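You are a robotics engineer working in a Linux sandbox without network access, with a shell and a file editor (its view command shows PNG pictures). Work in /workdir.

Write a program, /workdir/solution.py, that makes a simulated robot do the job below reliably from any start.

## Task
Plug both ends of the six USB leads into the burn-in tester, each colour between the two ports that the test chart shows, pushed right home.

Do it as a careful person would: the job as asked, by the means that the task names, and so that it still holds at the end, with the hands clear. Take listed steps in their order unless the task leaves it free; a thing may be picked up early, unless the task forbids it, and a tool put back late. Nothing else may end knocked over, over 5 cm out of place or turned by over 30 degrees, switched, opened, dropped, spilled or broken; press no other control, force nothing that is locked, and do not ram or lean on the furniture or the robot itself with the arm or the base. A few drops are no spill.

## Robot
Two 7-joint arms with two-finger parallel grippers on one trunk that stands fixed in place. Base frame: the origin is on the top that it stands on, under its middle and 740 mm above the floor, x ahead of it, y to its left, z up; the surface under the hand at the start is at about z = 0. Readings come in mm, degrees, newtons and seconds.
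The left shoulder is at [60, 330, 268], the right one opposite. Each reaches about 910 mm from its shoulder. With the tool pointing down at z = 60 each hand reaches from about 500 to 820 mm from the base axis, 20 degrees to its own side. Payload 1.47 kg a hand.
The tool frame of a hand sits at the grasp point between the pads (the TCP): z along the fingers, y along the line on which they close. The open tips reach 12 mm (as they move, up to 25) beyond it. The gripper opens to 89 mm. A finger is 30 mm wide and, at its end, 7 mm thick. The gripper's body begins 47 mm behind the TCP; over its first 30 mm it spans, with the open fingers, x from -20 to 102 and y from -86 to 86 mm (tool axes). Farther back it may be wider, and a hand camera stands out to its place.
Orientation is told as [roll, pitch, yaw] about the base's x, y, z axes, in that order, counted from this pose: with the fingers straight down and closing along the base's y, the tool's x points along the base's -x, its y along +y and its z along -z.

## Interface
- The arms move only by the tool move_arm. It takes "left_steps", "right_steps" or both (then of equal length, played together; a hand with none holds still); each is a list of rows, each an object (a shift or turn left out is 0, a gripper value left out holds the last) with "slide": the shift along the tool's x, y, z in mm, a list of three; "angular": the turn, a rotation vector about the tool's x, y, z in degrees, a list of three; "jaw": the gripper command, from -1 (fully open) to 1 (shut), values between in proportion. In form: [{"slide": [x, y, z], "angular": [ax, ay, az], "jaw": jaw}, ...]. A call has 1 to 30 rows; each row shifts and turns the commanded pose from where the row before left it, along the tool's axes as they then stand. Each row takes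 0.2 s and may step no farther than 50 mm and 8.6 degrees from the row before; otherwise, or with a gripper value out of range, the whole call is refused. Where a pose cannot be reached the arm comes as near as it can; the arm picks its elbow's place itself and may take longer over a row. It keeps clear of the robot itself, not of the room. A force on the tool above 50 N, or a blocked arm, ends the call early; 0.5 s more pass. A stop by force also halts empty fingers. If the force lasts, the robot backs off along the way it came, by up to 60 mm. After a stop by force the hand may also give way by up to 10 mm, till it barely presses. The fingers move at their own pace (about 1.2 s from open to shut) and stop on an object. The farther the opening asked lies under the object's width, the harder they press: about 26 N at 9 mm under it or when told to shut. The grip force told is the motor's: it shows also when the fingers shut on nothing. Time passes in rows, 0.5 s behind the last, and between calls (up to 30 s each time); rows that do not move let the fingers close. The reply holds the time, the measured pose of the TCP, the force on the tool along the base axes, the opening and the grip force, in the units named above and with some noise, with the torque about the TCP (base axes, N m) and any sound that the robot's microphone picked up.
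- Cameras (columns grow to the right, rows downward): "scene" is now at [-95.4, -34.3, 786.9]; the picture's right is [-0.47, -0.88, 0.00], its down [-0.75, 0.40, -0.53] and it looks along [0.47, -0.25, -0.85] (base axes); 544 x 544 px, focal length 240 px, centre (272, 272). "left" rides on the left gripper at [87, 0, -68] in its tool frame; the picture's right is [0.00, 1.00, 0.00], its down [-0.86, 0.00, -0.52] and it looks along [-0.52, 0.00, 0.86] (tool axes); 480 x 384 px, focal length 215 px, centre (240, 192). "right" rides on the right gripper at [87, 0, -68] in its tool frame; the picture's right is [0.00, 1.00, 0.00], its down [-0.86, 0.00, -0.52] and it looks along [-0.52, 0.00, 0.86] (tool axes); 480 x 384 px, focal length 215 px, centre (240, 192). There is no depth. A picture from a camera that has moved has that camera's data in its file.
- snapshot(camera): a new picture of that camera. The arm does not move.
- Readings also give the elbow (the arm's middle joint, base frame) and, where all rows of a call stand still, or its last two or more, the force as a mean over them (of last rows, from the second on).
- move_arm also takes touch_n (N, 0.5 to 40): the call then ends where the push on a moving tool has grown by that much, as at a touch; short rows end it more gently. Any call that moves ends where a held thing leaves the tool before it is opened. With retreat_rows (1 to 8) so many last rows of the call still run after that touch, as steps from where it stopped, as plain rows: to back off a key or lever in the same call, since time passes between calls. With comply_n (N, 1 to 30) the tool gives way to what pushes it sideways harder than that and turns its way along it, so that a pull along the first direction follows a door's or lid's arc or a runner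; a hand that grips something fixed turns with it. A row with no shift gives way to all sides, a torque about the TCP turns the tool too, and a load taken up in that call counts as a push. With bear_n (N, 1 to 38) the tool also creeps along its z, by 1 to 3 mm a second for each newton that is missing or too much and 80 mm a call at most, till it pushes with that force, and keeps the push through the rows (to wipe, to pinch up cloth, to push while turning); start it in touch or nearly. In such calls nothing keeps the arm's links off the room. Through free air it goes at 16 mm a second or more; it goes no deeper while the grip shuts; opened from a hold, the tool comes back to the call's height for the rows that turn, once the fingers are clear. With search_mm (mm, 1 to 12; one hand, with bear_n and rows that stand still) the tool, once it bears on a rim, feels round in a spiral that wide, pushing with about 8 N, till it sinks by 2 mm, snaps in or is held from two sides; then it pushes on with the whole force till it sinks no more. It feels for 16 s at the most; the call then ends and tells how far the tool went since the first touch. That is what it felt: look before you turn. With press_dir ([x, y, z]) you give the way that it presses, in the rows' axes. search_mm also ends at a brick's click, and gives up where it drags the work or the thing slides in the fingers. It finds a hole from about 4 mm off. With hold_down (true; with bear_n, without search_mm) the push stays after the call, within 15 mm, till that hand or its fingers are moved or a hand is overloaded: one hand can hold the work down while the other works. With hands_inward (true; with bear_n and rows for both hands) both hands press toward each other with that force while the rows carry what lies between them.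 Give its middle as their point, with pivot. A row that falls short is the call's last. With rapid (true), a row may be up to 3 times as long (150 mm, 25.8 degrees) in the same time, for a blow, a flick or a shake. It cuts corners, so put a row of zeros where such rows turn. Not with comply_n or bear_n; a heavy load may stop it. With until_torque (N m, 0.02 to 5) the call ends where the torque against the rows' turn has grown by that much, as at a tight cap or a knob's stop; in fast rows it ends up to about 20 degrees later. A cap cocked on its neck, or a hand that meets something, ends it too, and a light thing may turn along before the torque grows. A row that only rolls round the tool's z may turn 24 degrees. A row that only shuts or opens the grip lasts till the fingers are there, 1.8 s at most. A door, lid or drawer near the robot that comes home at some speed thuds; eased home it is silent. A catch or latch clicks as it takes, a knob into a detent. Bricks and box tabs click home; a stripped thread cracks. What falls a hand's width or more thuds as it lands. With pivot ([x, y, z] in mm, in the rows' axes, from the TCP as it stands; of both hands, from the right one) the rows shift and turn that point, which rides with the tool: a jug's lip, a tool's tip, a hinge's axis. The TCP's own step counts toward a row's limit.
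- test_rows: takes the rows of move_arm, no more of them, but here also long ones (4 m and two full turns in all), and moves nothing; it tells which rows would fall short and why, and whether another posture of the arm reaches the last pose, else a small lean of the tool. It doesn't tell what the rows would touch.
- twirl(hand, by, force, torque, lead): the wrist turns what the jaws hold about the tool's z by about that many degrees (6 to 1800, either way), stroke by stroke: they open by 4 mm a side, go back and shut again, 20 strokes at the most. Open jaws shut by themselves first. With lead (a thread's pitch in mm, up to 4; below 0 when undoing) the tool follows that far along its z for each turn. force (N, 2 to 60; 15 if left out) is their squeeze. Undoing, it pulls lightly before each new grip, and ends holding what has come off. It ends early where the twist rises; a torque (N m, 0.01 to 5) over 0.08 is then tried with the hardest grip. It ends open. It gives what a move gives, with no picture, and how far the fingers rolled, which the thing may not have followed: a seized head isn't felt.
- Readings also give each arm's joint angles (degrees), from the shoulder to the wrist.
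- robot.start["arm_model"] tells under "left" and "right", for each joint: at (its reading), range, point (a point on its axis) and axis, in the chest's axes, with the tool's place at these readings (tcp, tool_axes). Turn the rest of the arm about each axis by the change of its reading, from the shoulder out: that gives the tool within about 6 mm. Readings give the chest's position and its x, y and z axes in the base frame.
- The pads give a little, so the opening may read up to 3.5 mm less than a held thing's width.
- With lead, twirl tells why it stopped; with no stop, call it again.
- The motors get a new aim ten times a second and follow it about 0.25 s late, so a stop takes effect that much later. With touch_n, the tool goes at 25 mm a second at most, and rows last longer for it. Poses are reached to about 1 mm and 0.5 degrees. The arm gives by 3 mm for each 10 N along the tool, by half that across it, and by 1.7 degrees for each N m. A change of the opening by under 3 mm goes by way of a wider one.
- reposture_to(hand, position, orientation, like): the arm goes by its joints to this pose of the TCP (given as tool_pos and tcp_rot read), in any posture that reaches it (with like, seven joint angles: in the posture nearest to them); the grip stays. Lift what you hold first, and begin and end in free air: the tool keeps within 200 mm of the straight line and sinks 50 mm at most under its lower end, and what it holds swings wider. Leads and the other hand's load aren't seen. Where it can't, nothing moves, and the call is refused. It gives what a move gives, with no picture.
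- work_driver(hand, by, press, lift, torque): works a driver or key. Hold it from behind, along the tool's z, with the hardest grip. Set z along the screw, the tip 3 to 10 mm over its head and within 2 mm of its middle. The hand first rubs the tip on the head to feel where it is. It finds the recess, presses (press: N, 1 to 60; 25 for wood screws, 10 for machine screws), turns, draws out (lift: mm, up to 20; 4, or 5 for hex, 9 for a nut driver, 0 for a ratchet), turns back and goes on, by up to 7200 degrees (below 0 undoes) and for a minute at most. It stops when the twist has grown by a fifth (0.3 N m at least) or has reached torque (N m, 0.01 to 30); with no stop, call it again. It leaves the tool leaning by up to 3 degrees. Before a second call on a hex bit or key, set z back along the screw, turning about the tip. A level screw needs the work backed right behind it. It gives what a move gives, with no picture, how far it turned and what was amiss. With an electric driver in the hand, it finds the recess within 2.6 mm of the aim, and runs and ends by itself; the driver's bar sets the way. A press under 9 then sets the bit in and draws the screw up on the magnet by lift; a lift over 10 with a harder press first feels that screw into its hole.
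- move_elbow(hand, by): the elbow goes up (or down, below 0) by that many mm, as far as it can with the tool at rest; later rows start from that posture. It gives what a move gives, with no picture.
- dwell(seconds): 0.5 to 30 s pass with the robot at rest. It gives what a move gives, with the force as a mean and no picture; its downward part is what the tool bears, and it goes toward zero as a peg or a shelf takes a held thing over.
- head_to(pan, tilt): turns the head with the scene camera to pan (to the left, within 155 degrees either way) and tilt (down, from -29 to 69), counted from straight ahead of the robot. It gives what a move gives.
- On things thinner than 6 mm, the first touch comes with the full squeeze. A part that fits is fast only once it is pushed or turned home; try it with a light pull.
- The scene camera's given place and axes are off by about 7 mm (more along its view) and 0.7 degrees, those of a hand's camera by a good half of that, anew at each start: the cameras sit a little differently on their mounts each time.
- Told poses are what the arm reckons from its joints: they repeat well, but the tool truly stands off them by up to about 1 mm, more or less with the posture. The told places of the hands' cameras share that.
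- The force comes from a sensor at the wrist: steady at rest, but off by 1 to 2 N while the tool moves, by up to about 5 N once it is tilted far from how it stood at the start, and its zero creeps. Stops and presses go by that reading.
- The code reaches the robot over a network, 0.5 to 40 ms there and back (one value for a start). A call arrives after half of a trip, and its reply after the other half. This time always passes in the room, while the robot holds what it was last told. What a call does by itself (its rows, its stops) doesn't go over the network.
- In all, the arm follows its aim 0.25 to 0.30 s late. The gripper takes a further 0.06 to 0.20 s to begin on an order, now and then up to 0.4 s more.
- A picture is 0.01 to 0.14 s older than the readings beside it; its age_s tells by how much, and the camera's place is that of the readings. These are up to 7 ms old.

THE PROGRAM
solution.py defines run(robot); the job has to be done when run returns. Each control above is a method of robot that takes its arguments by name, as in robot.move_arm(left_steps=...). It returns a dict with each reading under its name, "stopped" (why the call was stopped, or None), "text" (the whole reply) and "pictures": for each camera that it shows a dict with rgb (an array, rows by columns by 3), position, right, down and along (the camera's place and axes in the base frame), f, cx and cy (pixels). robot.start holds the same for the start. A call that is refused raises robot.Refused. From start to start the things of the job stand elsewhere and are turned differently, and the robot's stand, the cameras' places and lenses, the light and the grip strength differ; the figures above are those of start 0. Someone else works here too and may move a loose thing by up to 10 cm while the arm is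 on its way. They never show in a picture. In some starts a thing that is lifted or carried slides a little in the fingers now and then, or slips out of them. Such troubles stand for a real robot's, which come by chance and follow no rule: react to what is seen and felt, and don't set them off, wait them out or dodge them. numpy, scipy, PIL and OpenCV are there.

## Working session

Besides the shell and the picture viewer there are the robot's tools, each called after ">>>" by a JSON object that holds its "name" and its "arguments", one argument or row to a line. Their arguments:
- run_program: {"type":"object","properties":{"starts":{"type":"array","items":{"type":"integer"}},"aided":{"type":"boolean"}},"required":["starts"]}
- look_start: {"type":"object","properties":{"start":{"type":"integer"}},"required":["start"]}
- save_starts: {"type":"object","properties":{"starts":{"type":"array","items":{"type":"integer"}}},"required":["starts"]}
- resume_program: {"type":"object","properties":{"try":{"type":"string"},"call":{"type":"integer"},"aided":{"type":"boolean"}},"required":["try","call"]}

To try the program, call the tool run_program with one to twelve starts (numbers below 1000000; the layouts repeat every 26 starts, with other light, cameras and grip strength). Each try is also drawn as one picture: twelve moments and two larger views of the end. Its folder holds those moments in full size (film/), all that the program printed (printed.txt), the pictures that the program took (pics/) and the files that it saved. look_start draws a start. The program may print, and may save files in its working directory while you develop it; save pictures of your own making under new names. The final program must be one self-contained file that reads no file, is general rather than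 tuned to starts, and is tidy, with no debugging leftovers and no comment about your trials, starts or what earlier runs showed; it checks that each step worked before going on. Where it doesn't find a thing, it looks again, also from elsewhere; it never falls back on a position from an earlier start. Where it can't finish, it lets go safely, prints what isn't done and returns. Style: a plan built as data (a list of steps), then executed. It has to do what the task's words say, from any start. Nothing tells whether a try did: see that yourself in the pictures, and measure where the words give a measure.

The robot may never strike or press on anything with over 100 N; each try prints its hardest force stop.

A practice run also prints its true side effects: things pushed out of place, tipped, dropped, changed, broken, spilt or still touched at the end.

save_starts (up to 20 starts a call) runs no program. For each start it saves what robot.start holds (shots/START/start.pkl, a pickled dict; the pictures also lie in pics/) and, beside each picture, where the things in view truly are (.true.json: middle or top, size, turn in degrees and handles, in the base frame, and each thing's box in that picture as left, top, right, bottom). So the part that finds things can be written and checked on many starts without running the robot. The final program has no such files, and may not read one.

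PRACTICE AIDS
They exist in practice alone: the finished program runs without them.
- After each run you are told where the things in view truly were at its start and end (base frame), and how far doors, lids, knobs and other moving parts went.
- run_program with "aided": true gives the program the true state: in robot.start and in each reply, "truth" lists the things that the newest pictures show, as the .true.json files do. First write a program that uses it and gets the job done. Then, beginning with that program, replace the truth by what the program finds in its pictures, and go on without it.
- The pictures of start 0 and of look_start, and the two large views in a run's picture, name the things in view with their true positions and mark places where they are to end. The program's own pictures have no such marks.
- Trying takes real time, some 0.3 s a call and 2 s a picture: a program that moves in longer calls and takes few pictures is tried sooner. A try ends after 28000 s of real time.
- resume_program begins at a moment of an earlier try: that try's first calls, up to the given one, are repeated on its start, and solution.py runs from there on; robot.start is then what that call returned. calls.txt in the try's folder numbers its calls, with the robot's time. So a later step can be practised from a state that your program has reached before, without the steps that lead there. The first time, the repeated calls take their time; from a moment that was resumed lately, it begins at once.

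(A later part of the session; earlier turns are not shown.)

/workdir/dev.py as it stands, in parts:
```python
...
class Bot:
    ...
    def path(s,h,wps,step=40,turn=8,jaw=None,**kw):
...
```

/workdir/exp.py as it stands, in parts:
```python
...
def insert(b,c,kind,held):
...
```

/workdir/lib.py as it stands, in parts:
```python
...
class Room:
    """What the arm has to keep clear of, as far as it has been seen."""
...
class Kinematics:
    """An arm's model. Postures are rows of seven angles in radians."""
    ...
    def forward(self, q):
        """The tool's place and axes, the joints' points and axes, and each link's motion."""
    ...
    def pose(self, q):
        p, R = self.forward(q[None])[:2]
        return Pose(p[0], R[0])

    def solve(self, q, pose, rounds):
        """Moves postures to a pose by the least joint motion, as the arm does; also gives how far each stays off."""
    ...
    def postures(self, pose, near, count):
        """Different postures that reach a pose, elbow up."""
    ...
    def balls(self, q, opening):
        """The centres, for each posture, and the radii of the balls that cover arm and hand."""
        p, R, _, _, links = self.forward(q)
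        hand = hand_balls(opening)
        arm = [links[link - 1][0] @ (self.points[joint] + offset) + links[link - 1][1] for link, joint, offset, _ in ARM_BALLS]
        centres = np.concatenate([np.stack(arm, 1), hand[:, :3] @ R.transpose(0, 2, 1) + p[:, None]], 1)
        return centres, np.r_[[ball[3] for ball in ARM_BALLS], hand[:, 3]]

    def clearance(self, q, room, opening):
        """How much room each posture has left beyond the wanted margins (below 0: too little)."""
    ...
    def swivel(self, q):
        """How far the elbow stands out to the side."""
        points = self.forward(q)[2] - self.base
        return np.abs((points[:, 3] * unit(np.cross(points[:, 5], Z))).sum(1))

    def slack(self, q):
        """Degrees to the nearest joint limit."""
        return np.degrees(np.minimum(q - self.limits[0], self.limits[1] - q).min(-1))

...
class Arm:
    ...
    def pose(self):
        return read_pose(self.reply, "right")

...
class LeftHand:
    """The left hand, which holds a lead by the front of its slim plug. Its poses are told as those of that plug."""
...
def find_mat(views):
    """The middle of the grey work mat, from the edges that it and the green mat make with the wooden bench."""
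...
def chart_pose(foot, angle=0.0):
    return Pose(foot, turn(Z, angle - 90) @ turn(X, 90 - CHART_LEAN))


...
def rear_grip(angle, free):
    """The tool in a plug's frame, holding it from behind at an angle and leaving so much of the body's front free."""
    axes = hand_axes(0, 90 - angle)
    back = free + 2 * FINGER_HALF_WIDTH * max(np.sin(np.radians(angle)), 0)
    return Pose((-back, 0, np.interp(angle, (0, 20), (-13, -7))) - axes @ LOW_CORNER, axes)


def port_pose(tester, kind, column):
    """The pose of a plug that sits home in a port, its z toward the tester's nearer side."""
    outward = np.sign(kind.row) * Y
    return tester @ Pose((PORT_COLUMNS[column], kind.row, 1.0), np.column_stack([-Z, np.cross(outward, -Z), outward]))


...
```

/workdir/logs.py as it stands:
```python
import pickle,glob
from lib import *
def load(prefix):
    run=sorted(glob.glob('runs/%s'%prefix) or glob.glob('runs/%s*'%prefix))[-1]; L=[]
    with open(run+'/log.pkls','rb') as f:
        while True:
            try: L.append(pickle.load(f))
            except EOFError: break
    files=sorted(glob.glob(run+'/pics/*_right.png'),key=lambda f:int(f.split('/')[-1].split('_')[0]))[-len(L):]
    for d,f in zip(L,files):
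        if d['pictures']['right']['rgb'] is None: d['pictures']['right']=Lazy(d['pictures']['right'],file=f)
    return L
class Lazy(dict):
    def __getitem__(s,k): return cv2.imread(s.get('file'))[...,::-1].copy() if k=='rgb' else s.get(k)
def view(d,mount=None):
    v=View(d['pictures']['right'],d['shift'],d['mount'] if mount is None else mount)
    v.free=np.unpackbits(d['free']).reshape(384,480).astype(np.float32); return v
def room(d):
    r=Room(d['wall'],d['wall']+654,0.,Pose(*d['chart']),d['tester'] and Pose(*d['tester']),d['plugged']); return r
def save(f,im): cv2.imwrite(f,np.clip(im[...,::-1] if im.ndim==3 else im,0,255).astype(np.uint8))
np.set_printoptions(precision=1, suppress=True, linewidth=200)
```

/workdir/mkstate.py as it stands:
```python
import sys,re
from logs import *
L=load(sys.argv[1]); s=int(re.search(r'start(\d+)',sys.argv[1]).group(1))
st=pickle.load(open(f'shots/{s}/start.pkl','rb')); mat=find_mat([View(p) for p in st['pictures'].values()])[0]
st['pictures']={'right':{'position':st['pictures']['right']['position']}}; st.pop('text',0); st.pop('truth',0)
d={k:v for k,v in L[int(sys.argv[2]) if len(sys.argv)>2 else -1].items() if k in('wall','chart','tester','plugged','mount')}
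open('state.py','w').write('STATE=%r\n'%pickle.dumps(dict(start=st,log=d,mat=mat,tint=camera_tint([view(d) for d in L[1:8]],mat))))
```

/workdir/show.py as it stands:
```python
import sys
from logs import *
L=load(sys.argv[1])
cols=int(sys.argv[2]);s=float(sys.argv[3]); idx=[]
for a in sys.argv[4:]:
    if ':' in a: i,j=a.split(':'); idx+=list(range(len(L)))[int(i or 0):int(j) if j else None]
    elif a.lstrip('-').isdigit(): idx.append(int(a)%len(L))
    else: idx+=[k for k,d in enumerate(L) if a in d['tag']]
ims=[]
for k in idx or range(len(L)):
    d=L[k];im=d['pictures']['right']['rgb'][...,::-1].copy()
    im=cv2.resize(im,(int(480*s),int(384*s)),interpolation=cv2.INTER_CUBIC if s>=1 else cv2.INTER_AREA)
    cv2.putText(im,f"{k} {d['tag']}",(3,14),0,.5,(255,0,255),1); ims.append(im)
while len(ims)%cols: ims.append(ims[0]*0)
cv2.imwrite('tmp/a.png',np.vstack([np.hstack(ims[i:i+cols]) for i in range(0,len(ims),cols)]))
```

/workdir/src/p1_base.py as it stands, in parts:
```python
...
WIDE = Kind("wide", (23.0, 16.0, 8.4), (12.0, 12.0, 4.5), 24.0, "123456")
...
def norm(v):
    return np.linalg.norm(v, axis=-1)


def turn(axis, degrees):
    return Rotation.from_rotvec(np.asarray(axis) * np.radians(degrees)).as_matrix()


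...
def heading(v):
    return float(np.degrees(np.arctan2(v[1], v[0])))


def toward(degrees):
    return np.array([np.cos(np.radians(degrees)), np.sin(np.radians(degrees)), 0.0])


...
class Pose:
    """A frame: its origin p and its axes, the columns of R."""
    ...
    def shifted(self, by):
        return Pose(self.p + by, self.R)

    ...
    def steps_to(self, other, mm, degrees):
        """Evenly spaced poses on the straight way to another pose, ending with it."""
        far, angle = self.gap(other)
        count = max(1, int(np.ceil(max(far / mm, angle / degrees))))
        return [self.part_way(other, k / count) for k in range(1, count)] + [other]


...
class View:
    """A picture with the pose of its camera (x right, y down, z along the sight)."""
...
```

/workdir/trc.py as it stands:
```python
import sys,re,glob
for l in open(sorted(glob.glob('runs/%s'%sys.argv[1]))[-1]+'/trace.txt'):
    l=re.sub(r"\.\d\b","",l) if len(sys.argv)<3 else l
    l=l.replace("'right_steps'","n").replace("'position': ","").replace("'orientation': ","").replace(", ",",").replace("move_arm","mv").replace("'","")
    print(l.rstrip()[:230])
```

```bash
cd /workdir && python trc.py 019_start7 | tail -5; echo; python trc.py 019_start10 | tail -7; echo;  python trc.py 019_start1 | tail -12 | cut -c1-200; grep -h "reposture_to" runs/019_start10/trace.txt | head -4 | sed 's/->.*L /L /'
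```

```text
74 105 white give mv {n: 1} -> [415,-271,454] [0,30,-150] q [1,-41,0,125,14,69,-31] F [0.19,0.01,-0.28] w 27
75 106 white give mv {n: 5} -> [466,-243,489] [-0,30,-150] q [2,-29,2,112,14,70,-27] F [0,-0,0] w 27
76 108 white hang mv {left_steps: 3} -> [465,-243,488] [-0,30,-150] q [2,-30,2,112,14,70,-27] F [-0,-0,0] w 27 L [358,-259,449] [-0,-0,-0] 7
77 113 white hang mv {n: 2} -> [465,-243,488] [0,30,-150] q [2,-30,2,112,14,70,-27] F [0,-0.34,0.21] w 27
78 115 white hang reposture_to {[403,-358,597],[-10,63,-174],like: [-4,-54,-8,127,26,50,-31]} -> [475,-138,654] [110,75,-39] q [57,-37,-11,125,73,-19,-93] F [0,-0,-0] w 27  stopped (right hand): the arm was blocked (forearm on som

115 159 white hang mv {n: 1} -> [429,-200,258] [3,-26,-140] q [-26,7,54,105,-14,96,-9] F [0.22,-0.99,0.07] w 16
117 162 white hang mv {left_steps: 9,n: 9} -> [424,-202,116] [0,-25,-147] q [-25,19,51,119,-18,75,3] F [-0,-1,-0] w 16 L [318,-250,233] [2,-0,0] 7
119 164 white wide mv {n: 5} -> [407,-213,97] [0,-25,-146] q [-27,17,50,124,-17,72,2] F [0.31,-0.82,-0.17] w 16
122 166 white wide mv {n: 5,touch_n: 4} -> [407,-212,89] [-0,-25,-146] q [-26,18,50,125,-18,70,3] F [0,-0,-0] w 16  stopped in row 5 (right hand): the force on the tool changed by as much as was asked; the commanded pose now lies 
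123 167 white wide mv {n: 6,bear_n: 22} -> [408,-211,82] [0,-26,-146] q [-25,20,49,124,-20,71,4] F [-3.14,-0.57,14.54] w 16 snap
125 169 white wide mv {n: 1} -> [408,-211,82] [0,-26,-146] q [-25,20,49,124,-20,71,4] F [0.34,-0.98,0] w 24
126 171 white wide mv {n: 11} -> [430,-198,256] [-0,-25,-146] q [-25,8,51,104,-9,96,-6] F [0,-0,-0] w 24

95 133 white hang reposture_to {[468,-291,253],[1,-27,-141],like: [-53,26,80,101,-31,103,-5]} -> [468,-291,253] [1,-28,-141] q [-52,24,78,101,-30,102,-7] F [0,0,0] w 27
96 134 white hang mv {n: 2} -> [468,-291,253] [1,-28,-141] q [-52,24,78,101,-30,102,-7] F [0.22,0.28,0.21] w 27
97 135 white hang reposture_to {[468,-291,253],[1,-27,-141],like: [-53,26,80,101,-31,103,-5]} -> [468,-291,253] [1,-28,-141] q [-52,24,78,101,-30,102,-7] F [0,0,0] w 27
98 136 white hang mv {n: 2} -> [468,-291,253] [1,-28,-141] q [-52,24,78,101,-30,102,-7] F [0.24,0.29,0.29] w 27
99 138 white hang reposture_to {[575,-514,270],[25,-7,167],like: [-57,38,71,83,-56,102,24]} -> [575,-513,270] [25,-7,167] q [-57,38,70,83,-56,101,24] F [0,0,0] w 27
100 140 white hang reposture_to {[469,-290,253],[2,-32,-141],like: [-41,73,109,91,-61,140,22]} -> [469,-290,253] [2,-33,-141] q [-43,69,106,92,-59,137,20] F [0,0,0] w 27
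101 141 white hang mv {n: 2} -> [469,-290,253] [2,-33,-141] q [-43,69,106,92,-59,137,20] F [0.57,0.01,0.24] w 27
102 142 white hang reposture_to {[469,-290,253],[2,-32,-141],like: [-41,73,109,91,-61,140,22]} -> [469,-290,253] [2,-33,-141] q [-43,69,106,92,-59,137,20] F [0,0,0] w 27
103 143 white hang mv {n: 2} -> [469,-290,253] [2,-33,-141] q [-43,69,106,92,-59,137,20] F [0.49,-0.06,0.27] w 27
104 143 white hang reposture_to {[469,-290,253],[2,-32,-141],like: [-41,73,109,91,-61,140,22]} -> [469,-290,253] [2,-33,-141] q [-43,69,106,92,-59,137,20] F [0,-0,0] w 27
105 144 white hang mv {n: 2} -> [469,-290,253] [2,-33,-141] q [-43,69,106,92,-59,137,20] F [0.51,-0.14,0] w 27
106 145 white hang reposture_to {[469,-290,253],[2,-32,-141],like: [-41,73,109,91,-61,140,22]} -> [469,-290,253] [2,-33,-141] q [-43,69,106,92,-59,137,20] F [0,-0,0] w 27
3 4.7 get_ready reposture_to {'position': [492.3, 170.9, 449.6], 'orientation': [-12.8, -18.3, 28.3], 'like': [-7.0, -20.1, 23.3, 106.3, 4.8, 70.2, -138.0]} L [492.4, 171.6, 450.5] [0.6, 0.3, -0.4] 23.5   
4 6.1 get_ready reposture_to {'position': [535.5, 255.5, 468.0], 'orientation': [-38.2, -25.6, 61.0], 'like': [-9.9, -30.0, 16.6, 124.7, 4.4, 39.7, -122.3]} L [535.6, 255.5, 467.9] [1.4, 1.0, -1.6] 23.5   
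5 7.4 get_ready reposture_to {'position': [522.2, 348.7, 497.6], 'orientation': [-66.3, -17.7, 89.5], 'like': [-12.9, -40.0, 10.0, 143.0, 4.1, 9.2, -106.6]} L [522.2, 348.4, 498.0] [2.1, 0.9, -2.4] 23.5   
6 9.2 get_ready reposture_to {'position': [452.3, 424.4, 520.0], 'orientation': [-90.0, 0.0, 105.0], 'like': [-15.8, -50.0, 3.4, 161.3, 3.8, -21.4, -90.9]} L [452.0, 424.1, 520.0] [2.4, 2.0, -2.3] 23.5   
```

```bash
cd /workdir && cat > tmp/rp.py <<'E'
import re,glob,numpy as np
np.set_printoptions(precision=0,suppress=True,linewidth=200)
rows=[]
for f in glob.glob('runs/01[3-9]*/trace.txt'):
    prev=None;pt=0
    for l in open(f):
        q=np.array(eval(re.search(r' q (\[.*?\])',l).group(1))); t=float(l.split()[1])
        if 'reposture_to' in l and prev is not None and ' L ' not in l and np.abs(q-prev).max()>1:
            like=np.array(eval(re.search(r"'like': (\[.*?\])",l).group(1))); rows.append((np.abs(like-q).max(),t-pt,np.abs(q-prev).max(),prev,like,q))
        prev=q;pt=t
print(len(rows),np.percentile([r[0] for r in rows],[50,75,90,95,99]))
for r in sorted(rows,key=lambda r:-r[0])[:10]: print('%.0f %.1f %.0f'%r[:3],*r[3:])
print()
for r in sorted(rows,key=lambda r:-(r[1]-r[2]/45))[:5]: print('%.0f %.1f %.0f'%r[:3],*r[3:])
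E
python tmp/rp.py
```

```text
495 [ 2.  3.  4.  6. 19.]
207 5.8 242 [ 119  -50  -10  114  113  -72 -108] [ 95. -43.   4. 125.  96. -38. -73.] [  9 -52  11 125 -92 -43 134]
110 3.1 117 [ 37 -47  -6 153  -4  21 -31] [ 36. -69.   4. 141.  22.  38.  -1.] [ 119  -50  -10  114  113  -72 -108]
70 2.7 89 [  2 -30   2 112  14  70 -27] [ -4. -54.  -8. 128.  27.  50. -32.] [ 57 -37 -11 125  73 -19 -93]
30 1.7 40 [ 56   4 -30 126   1  44 -45] [ 78.  -1. -65. 127.   1.  40.  -4.] [ 48  -1 -36 127   2  40  -5]
19 1.9 59 [ 48  -1 -36 127   2  40  -5] [ 88.  22. -79. 143.  21.  53.  73.] [ 80  13 -69 137  14  49  54]
18 1.6 42 [  31   -3   20  146   -2  -41 -127] [  51.    0.    6.  143.   40.  -40. -120.] [  33    0   24  143   40  -40 -119]
15 3.1 123 [  -8    0   11  144 -168  -37   -7] [  33.    3.   23.  140. -169.  -43. -132.] [  19    3   38  140 -171  -43 -130]
12 1.3 24 [ 51   7 -51 133  26  22 -30] [ 88.   0. -71. 133.  32.  16. -29.] [ 75   0 -59 133  32  16 -28]
12 1.3 24 [ 113   16 -122  156 -131  -35  128] [ 129.    1. -122.  151. -106.  -18.  125.] [ 117    1 -110  150 -107  -19  126]
12 1.5 41 [  30   -6   15  149  -43  -42 -137] [  43.   -3.    8.  146.   -1.  -41. -128.] [  31   -3   20  146   -2  -41 -127]

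1 5.6 54 [ 48 -17 -63 128 -16  46  -6] [ 47.  27. -79. 128.  23.  65.  47.] [ 46  26 -78 128  22  64  48]
2 5.5 51 [  8 -11 -12 132  -2  43  -4] [ -0. -19.  -4. 153.  -9.  35.  48.] [ -2 -19  -3 154  -8  34  47]
3 5.0 36 [  1 -11  -6 133   0  43  -5] [ 37.   6. -45. 130.  10.  45.  30.] [ 34   6 -42 130   9  45  30]
0 2.7 28 [ -24  -34  -24  148 -139  -35  103] [ -52.  -30.    4.  135. -151.  -56.  115.] [ -52  -30    4  135 -151  -56  115]
0 2.7 30 [  6 -45  27 162 -21  17  51] [  8. -41.  23. 148.  -6.  47.  38.] [  8 -41  23 148  -6  47  38]
```

```bash
cd /workdir && cat >> tmp/rp.py <<'E'
import sys; sys.path.insert(0,'.')
from logs import *
K=Kinematics(pickle.load(open('shots/0/start.pkl','rb')),'right')
np.set_printoptions(precision=0)
def f(q):
    p,R,P,A,_=K.forward(np.radians([q])); Jt=np.concatenate([np.cross(A,p[:,None]-P)/1000,A],2)[0]
    return norm((P[0,5]-K.base)[:2]),np.linalg.svd(Jt)[1][-1],p[0,2],P[0,3]
print('---')
for r in sorted(rows,key=lambda r:f(r[4])[1])[:14]: print('%.0f'%r[0],r[4],'r %.0f sv %.3f z %.0f'%f(r[4])[:3],f(r[4])[3])
print(np.percentile([f(r[4])[1]*1000 for r in rows],[5,25,50,75]))
for r in sorted(rows,key=lambda r:-r[0])[:3]: print('%.0f'%r[0],r[4],'r %.0f sv %.3f z %.0f'%f(r[4])[:3],f(r[4])[3])
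for q in ([-16,-50,3,161,4,-21,-91],[-16,-51,3,158,4,-18,-91],[-16,-44,3,160,4,-26,-91],[64,-50,3,161,4,-21,-91]): print(q,f(q))
E
python tmp/rp.py | sed -n '/---/,$p'; python - <<'E'
import pickle
s=pickle.load(open('/workdir/shots/0/start.pkl','rb')); print(s['arm_model']['right']['range'])
E
```

```text
---
2 [ 36. -13. -20. 158. -88. -10. -75.] r 244 sv 0.002 z 146 [  55. -356.  565.]
2 [ 51. -15.  -6. 155. 100.  -8. -52.] r 253 sv 0.008 z 155 [  48. -353.  565.]
3 [ 69.  -4. -68. 151. -83. -13.  64.] r 284 sv 0.009 z 128 [ 106. -346.  562.]
4 [ 78. -16.  -2. 158.  92.  -6. -20.] r 243 sv 0.010 z 153 [  55. -359.  564.]
2 [ 57.  -2. -55. 139. -96.  -7.  63.] r 334 sv 0.012 z 178 [ 108. -336.  562.]
0 [ 84. -17. -22. 158.  80.  -6. -23.] r 243 sv 0.012 z 155 [  76. -370.  563.]
1 [ 70. -17.  -9. 158.  83.  -5. -26.] r 241 sv 0.012 z 167 [  55. -369.  563.]
2 [116.   4. -88. 146.  83. -48. -54.] r 308 sv 0.015 z 260 [  99. -290.  560.]
2 [ 71. -16. -28. 160.  73. -12. -52.] r 234 sv 0.015 z 145 [  71. -375.  562.]
4 [ 87.   7. -66. 148. -82.  -8. -74.] r 301 sv 0.015 z 86 [ 111. -275.  556.]
2 [  -4.    5. -108.  157. -105.  -15.  -11.] r 255 sv 0.016 z 57 [  64. -381.  561.]
3 [ 73. -23. -15. 168.  83. -15. -46.] r 196 sv 0.016 z 141 [  52. -400.  557.]
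4 [ 73. -23. -15. 167.  83. -15. -46.] r 197 sv 0.016 z 142 [  52. -400.  557.]
1 [ 21. -13.  -7. 158.  81.  -3. -68.] r 244 sv 0.017 z 134 [  48. -342.  565.]
[ 26.  72. 113. 160.]
207 [ 95. -43.   4. 125.  96. -38. -73.] r 167 sv 0.094 z 652 [  69. -492.  518.]
110 [ 36. -69.   4. 141.  22.  38.  -1.] r 55 sv 0.205 z 592 [-147. -476.  424.]
70 [ -4. -54.  -8. 128.  27.  50. -32.] r 111 sv 0.194 z 597 [-148. -323.  481.]
[-16, -50, 3, 161, 4, -21, -91] (np.float64(157.10287251765533), np.float64(0.1363319376590586), np.float64(522.0374774515656), array([-123., -275.,  497.]))
[-16, -51, 3, 158, 4, -18, -91] (np.float64(155.8703225775189), np.float64(0.14449138570381587), np.float64(547.3050831948875), array([-126., -274.,  493.]))
[-16, -44, 3, 160, 4, -26, -91] (np.float64(176.26563259853918), np.float64(0.124605043475101), np.float64(510.62671899005767), array([ -99., -282.,  515.]))
[64, -50, 3, 161, 4, -21, -91] (np.float64(157.10287251765538), np.float64(0.13633193765905874), np.float64(522.0374774515656), array([ -26., -500.,  497.]))
[[-175.0, 175.0], [-116.0, 118.0], [-175.0, 175.0], [-3.0, 181.0], [-175.0, 175.0], [-95.0, 178.0], [-175.0, 175.0]]
```

```bash
cd /workdir && cat >> tmp/rp.py <<'E'
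print('===')
out=[]
for r in rows:
    P=K.pose(np.radians(r[4])); q=np.radians([r[3]])
    for p in K.pose(q[0]).steps_to(P,30,8): q=K.solve(q,p,3)[0]
    out.append((np.abs(np.degrees(q[0])-r[4]).max(),r[0],P.p[2],r[4][1],f(r[4])[0],*(r[5]-r[4]),*r[4]))
out=np.array(out)
for a,b in ((0,5),(5,15),(15,30),(30,60),(60,999)):
    m=(out[:,0]>=a)&(out[:,0]<b); print('minnorm off',a,b,m.sum(),np.percentile(out[m,1],[50,90,100]))
for a,b in ((0,300),(300,400),(400,480),(480,560),(560,999)):
    m=(out[:,2]>=a)&(out[:,2]<b); print('z',a,b,m.sum(),np.percentile(out[m,1],[50,90,100]))
for a,b in ((-99,-55),(-55,-42),(-42,0),(0,99)):
    m=(out[:,3]>=a)&(out[:,3]<b); print('J2',a,b,m.sum(),np.percentile(out[m,1],[50,90,100]))
for a,b in ((0,120),(120,170),(170,220)):
    m=(out[:,4]>=a)&(out[:,4]<b); print('r',a,b,m.sum(),np.percentile(out[m,1],[50,90,100]))
m=out[:,1]<8; np.set_printoptions(precision=2); print(out[m,5:12].mean(0),out[m,5:12].std(0)); print([round(np.corrcoef(out[m,5+j],out[m,12+j])[0,1],2) for j in range(7)])
E
python tmp/rp.py | sed -n '/===/,$p'
```

```text
===
minnorm off 0 5 122 [  1.   4. 110.]
minnorm off 5 15 144 [ 2.  5. 15.]
minnorm off 15 30 148 [  2.   4. 207.]
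minnorm off 30 60 54 [ 2.  5. 19.]
minnorm off 60 999 27 [3. 5. 7.]
z 0 300 362 [ 2.  5. 30.]
z 300 400 82 [ 1.  4. 18.]
z 400 480 31 [ 1.  3. 10.]
z 480 560 13 [1. 2. 2.]
z 560 999 7 [  4. 149. 207.]
J2 -99 -55 39 [  1.   4. 110.]
J2 -55 -42 27 [  1.   4. 207.]
J2 -42 0 314 [ 2.  4. 30.]
J2 0 99 114 [ 2.  5. 19.]
r 0 120 19 [  1.  16. 110.]
r 120 170 19 [  1.   2. 207.]
r 170 220 76 [2. 4. 8.]
[-0.55  0.18  0.55  0.08  0.14  0.03 -0.1 ] [1.97 1.17 1.81 0.44 1.44 1.   1.52]
[np.float64(-0.41), np.float64(-0.12), np.float64(-0.35), np.float64(0.09), np.float64(-0.25), np.float64(-0.17), np.float64(-0.47)]
```

```bash
cd /workdir && tail -4 runs/019_start10/trace.txt | cut -c1-230; grep -n "white slim" runs/015_start10/trace.txt | tail -4 | cut -c1-200; python show.py 019_start10 4 0.9 -11:
```

```text
122 166.0 white wide move_arm {'right_steps': 5, 'touch_n': 4} -> [407.7, -212.4, 89.3] [-0.1, -25.5, -146.9] q [-26, 18, 50, 125, -18, 70, 3] F [0.6, -0.5, -0.2] w 16.0  stopped in row 5 (right hand): the force on the tool change
123 167.7 white wide move_arm {'right_steps': 6, 'bear_n': 22} -> [408.3, -211.9, 82.3] [0.1, -26.4, -146.9] q [-25, 20, 49, 124, -20, 71, 4] F [-3.14, -0.57, 14.54] w 16.0 snap  
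125 169.1 white wide move_arm {'right_steps': 1} -> [408.2, -211.9, 82.3] [0.2, -26.4, -146.9] q [-25, 20, 49, 124, -20, 71, 4] F [0.34, -0.98, 0.0] w 24.8   
126 171.9 white wide move_arm {'right_steps': 11} -> [430.8, -198.5, 256.3] [-0.1, -25.3, -146.8] q [-25, 8, 51, 104, -9, 96, -6] F [0.0, -0.8, -0.3] w 24.8   
81:109 156.0 white slim move_arm {'right_steps': 3, 'bear_n': 12, 'search_mm': 4} -> [362.5, -287.3, 89.1] [-0.4, -10.7, 33.1] q [-32, -30, 46, 166, 48, 35, 119] F [-1.67, 0.19, 7.69] w 12.2 snap stop
82:110 157.7 white slim move_arm {'right_steps': 6, 'bear_n': 22} -> [365.5, -285.8, 86.8] [-0.5, -11.6, 33.3] q [-32, -29, 46, 166, 49, 33, 118] F [-6.05, 1.45, 18.54] w 12.2   
83:112 159.5 white slim move_arm {'right_steps': 1} -> [365.0, -285.9, 87.0] [-0.5, -11.7, 33.3] q [-32, -29, 46, 166, 49, 33, 118] F [-0.53, -0.07, 0.2] w 21.8   
84:113 160.9 white slim move_arm {'right_steps': 4} -> [337.8, -303.2, 112.7] [-0.5, -10.7, 33.3] q [-30, -43, 39, 169, 45, 45, 118] F [-0.4, -0.1, 0.0] w 21.8   
```

View /workdir/tmp/a.png

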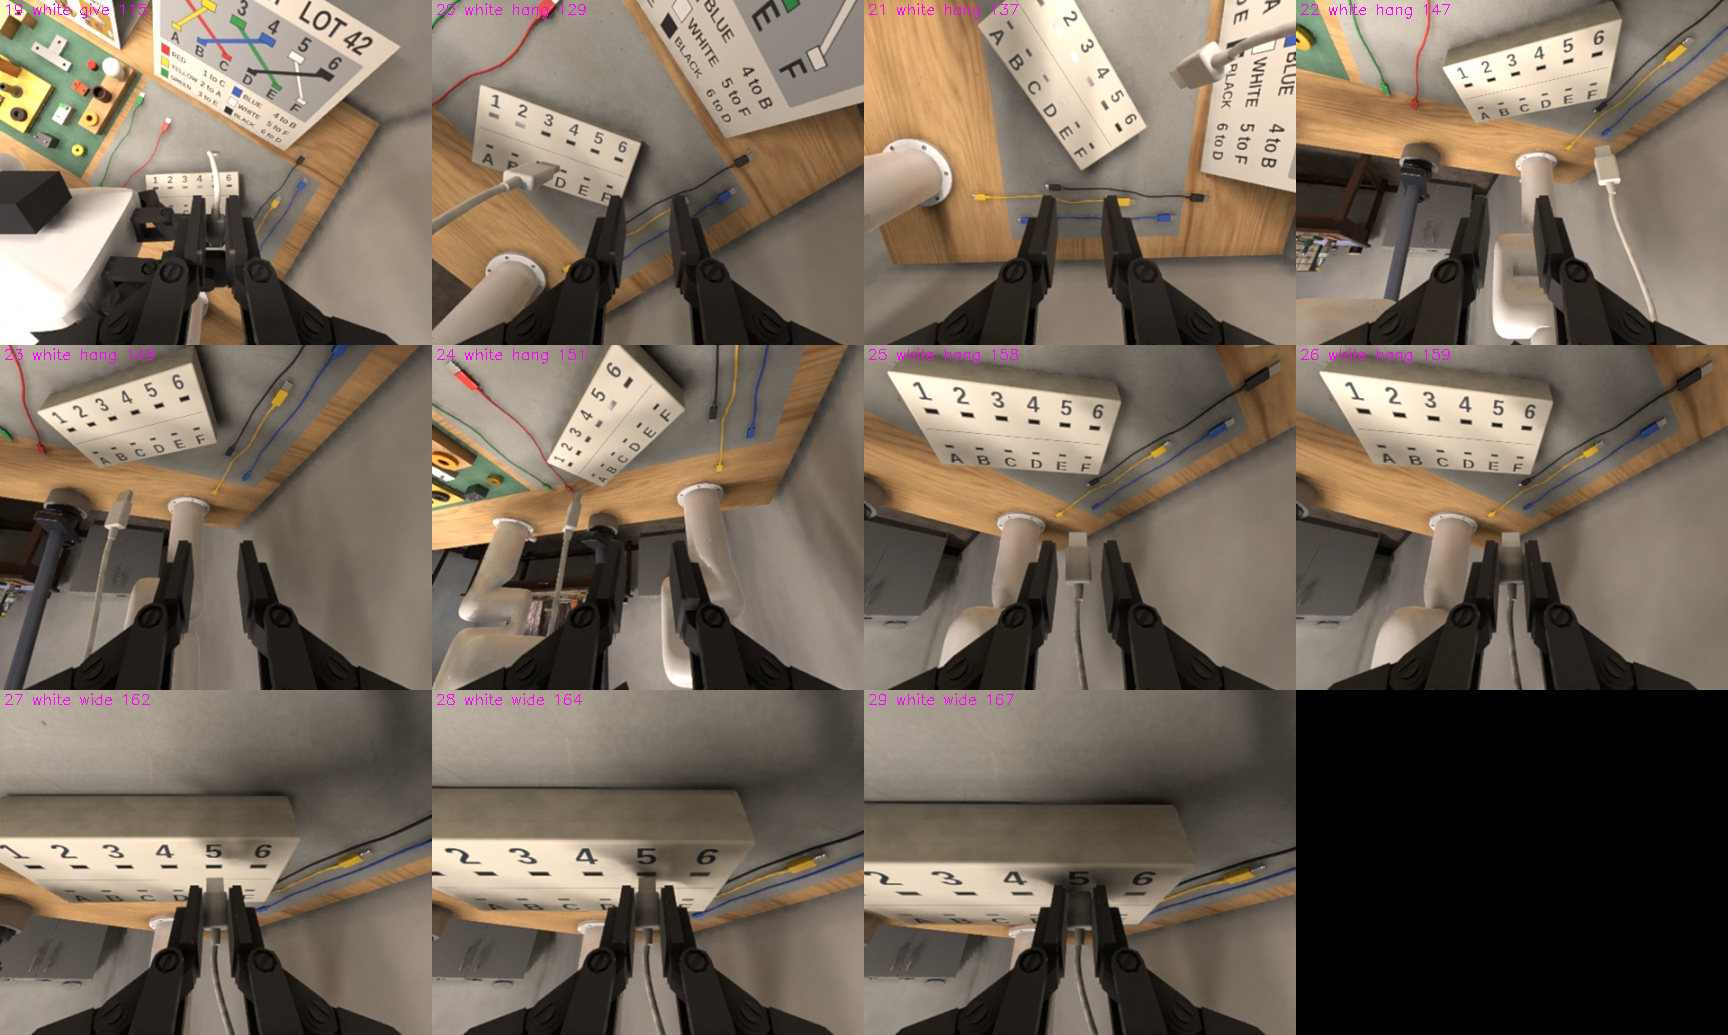

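```bash
cd /workdir
cat > t_h.py <<'E'
from logs import *
import sys
from multiprocessing import Pool
TS={0:(344,-332,-91),1:(352,-297,-58),2:(414,-199,-105),3:(402,-368,-91),4:(246,-449,-90),5:(396,-334,-74),8:(266,-314,-87),9:(285,-163,-93),10:(342,-187,-57),11:(401,-240,-113),20:(352,-428,-95)}
OPT=[(z,dip,off,a) for z in (130,225) for dip in (0,30,55) for off in (0,-25,-45) for a in (22,30)]
HANG={0:(72,248),30:(59,222),55:(54,205)}
def job(s):
    st=pickle.load(open('shots/%d/start.pkl'%s,'rb')); mat=find_mat([View(p) for p in st['pictures'].values()])[0]
    T=Pose((*TS[s][:2],50),turn(Z,TS[s][2])); R=Room(mat[1]-347,mat[1]+307,0.,chart_pose(mat+185*X),T,[])
    KR,KL=Kinematics(st,'right'),Kinematics(st,'left'); q0=np.radians([0,0,0,120,0,50,0]); out=[]
    for c in (0,2,5):
        port=port_pose(T,WIDE,c); row=[]
        for z,dip,off,a in OPT:
            w=(port.p+45*port.R[:,2])*(1,1,0)+z*Z; az=heading(w-50*X-KL.base); f=az+90+off
            P=Pose(w-HANG[dip][0]*toward(f)+HANG[dip][1]*Z,turn(Z,f-180)@turn(Y,dip)); r=norm((P.p-KL.base)[:2]); d=(np.clip(r,560,830)-r)*toward(az); P=P.shifted(d); w=w+d
            q=KL.solve(np.radians([[-az,0,0,135,0,-50,-90]]),Pose(P.p,turn(Z,az-90))@LeftHand.GRIP,15)[0]
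            for p in Pose(P.p,turn(Z,az-90)).steps_to(P,30,8): q,m=KL.solve(q,p@LeftHand.GRIP,3)
            cc,r=KL.balls(q,7.); R.other_arm=(cc[0],r); g=Pose(w-6*Z,turn(Z,f+12)@turn(Y,90))@rear_grip(a,2.5)
            Q=KR.postures(g,q0,150); cl=np.minimum(KR.clearance(Q,R,28.),KR.slack(Q)-4) if len(Q) else np.array([-99])
            row.append((cl.max(),KR.swivel(Q)[cl>12].min(initial=400) if len(Q) else 400,m[0]+100*(KL.slack(q)[0]<3)))
        out.append(row)
    return out
A=np.concatenate(Pool(2).map(job,TS))
for i,o in enumerate(OPT): print(o,'clear',np.percentile(A[:,i,0],[0,10,50]).round(),'swivel',np.percentile(A[:,i,1],[50,90,100]).round(),'Lmiss',(A[:,i,2]>1).sum())
E
export OMP_NUM_THREADS=1 OPENBLAS_NUM_THREADS=1; python t_h.py
```

```text
(130, 0, 0, 22) clear [ 4.  6. 15.] swivel [104. 400. 400.] Lmiss 0
(130, 0, 0, 30) clear [-1. 12. 25.] swivel [ 42. 343. 400.] Lmiss 0
(130, 0, -25, 22) clear [25. 29. 42.] swivel [ 1. 45. 70.] Lmiss 3
(130, 0, -25, 30) clear [14. 29. 42.] swivel [ 1. 27. 74.] Lmiss 3
(130, 0, -45, 22) clear [19. 35. 48.] swivel [ 1.  3. 24.] Lmiss 8
(130, 0, -45, 30) clear [ 7. 24. 49.] swivel [  1.  10. 400.] Lmiss 8
(130, 30, 0, 22) clear [23. 29. 35.] swivel [  1.   9. 107.] Lmiss 0
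(130, 30, 0, 30) clear [23. 32. 44.] swivel [ 1.  4. 59.] Lmiss 0
(130, 30, -25, 22) clear [25. 39. 48.] swivel [1. 2. 2.] Lmiss 0
(130, 30, -25, 30) clear [14. 32. 53.] swivel [1. 3. 4.] Lmiss 0
(130, 30, -45, 22) clear [ 6. 35. 53.] swivel [  1.   2. 400.] Lmiss 9
(130, 30, -45, 30) clear [ 6. 24. 49.] swivel [  1.   3. 400.] Lmiss 9
(130, 55, 0, 22) clear [35. 38. 49.] swivel [ 0.  2. 44.] Lmiss 0
(130, 55, 0, 30) clear [40. 42. 59.] swivel [ 1.  3. 30.] Lmiss 0
(130, 55, -25, 22) clear [25. 39. 49.] swivel [1. 2. 4.] Lmiss 0
(130, 55, -25, 30) clear [14. 32. 53.] swivel [ 1.  4. 10.] Lmiss 0
(130, 55, -45, 22) clear [19. 35. 49.] swivel [0. 2. 4.] Lmiss 10
(130, 55, -45, 30) clear [ 7. 25. 50.] swivel [  1.   4. 400.] Lmiss 10
(225, 0, 0, 22) clear [-23. -15.   5.] swivel [400. 400. 400.] Lmiss 0
(225, 0, 0, 30) clear [-32. -17.  -3.] swivel [400. 400. 400.] Lmiss 0
(225, 0, -25, 22) clear [11. 18. 38.] swivel [ 70. 189. 400.] Lmiss 1
(225, 0, -25, 30) clear [ 4. 16. 43.] swivel [ 92. 191. 400.] Lmiss 1
(225, 0, -45, 22) clear [29. 37. 56.] swivel [ 1. 38. 89.] Lmiss 8
(225, 0, -45, 30) clear [20. 36. 55.] swivel [  2.  68. 112.] Lmiss 8
(225, 30, 0, 22) clear [ 3.  5. 14.] swivel [106. 400. 400.] Lmiss 0
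(225, 30, 0, 30) clear [-7.  6. 14.] swivel [102. 400. 400.] Lmiss 0
(225, 30, -25, 22) clear [14. 29. 44.] swivel [  1. 104. 219.] Lmiss 4
(225, 30, -25, 30) clear [25. 30. 43.] swivel [  2.  86. 192.] Lmiss 4
(225, 30, -45, 22) clear [41. 48. 62.] swivel [1. 2. 4.] Lmiss 12
(225, 30, -45, 30) clear [38. 54. 64.] swivel [1. 2. 4.] Lmiss 12
(225, 55, 0, 22) clear [25. 30. 34.] swivel [ 1.  4. 25.] Lmiss 0
(225, 55, 0, 30) clear [15. 30. 37.] swivel [ 1.  3. 40.] Lmiss 0
(225, 55, -25, 22) clear [39. 43. 49.] swivel [1. 2. 4.] Lmiss 4
(225, 55, -25, 30) clear [35. 44. 54.] swivel [1. 3. 5.] Lmiss 4
(225, 55, -45, 22) clear [32. 49. 49.] swivel [1. 3. 6.] Lmiss 12
(225, 55, -45, 30) clear [28. 54. 63.] swivel [1. 3. 4.] Lmiss 12
```

```bash
cd /workdir; ls; wc -l src/*.py exp.py harness.py mock.py
```

```text
an.py
build.sh
dev.py
exp.py
harness.py
kin.py
layouts.py
lib.py
logs.py
mkstate.py
mock.py
mont.py
pics
runs
shots
show.py
solution.py
src
start0
state.py
t_cal.py
t_crop.py
t_crop2.py
t_dims.py
t_feas.py
t_g.py
t_h.py
t_leads.py
t_like.py
t_mock.py
t_plug.py
t_room.py
t_tester.py
tmp
trc.py
truth.py
why.py
  186 src/p1_base.py
  208 src/p2_kin.py
  271 src/p3_arm.py
  133 src/p4_tester.py
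   63 src/p5_room.py
  118 src/p6a_leads.py
  138 src/p6b_plugs.py
  124 src/p7_survey.py
   30 src/p8_skills.py
   98 exp.py
   40 harness.py
   38 mock.py
 1447 total
```

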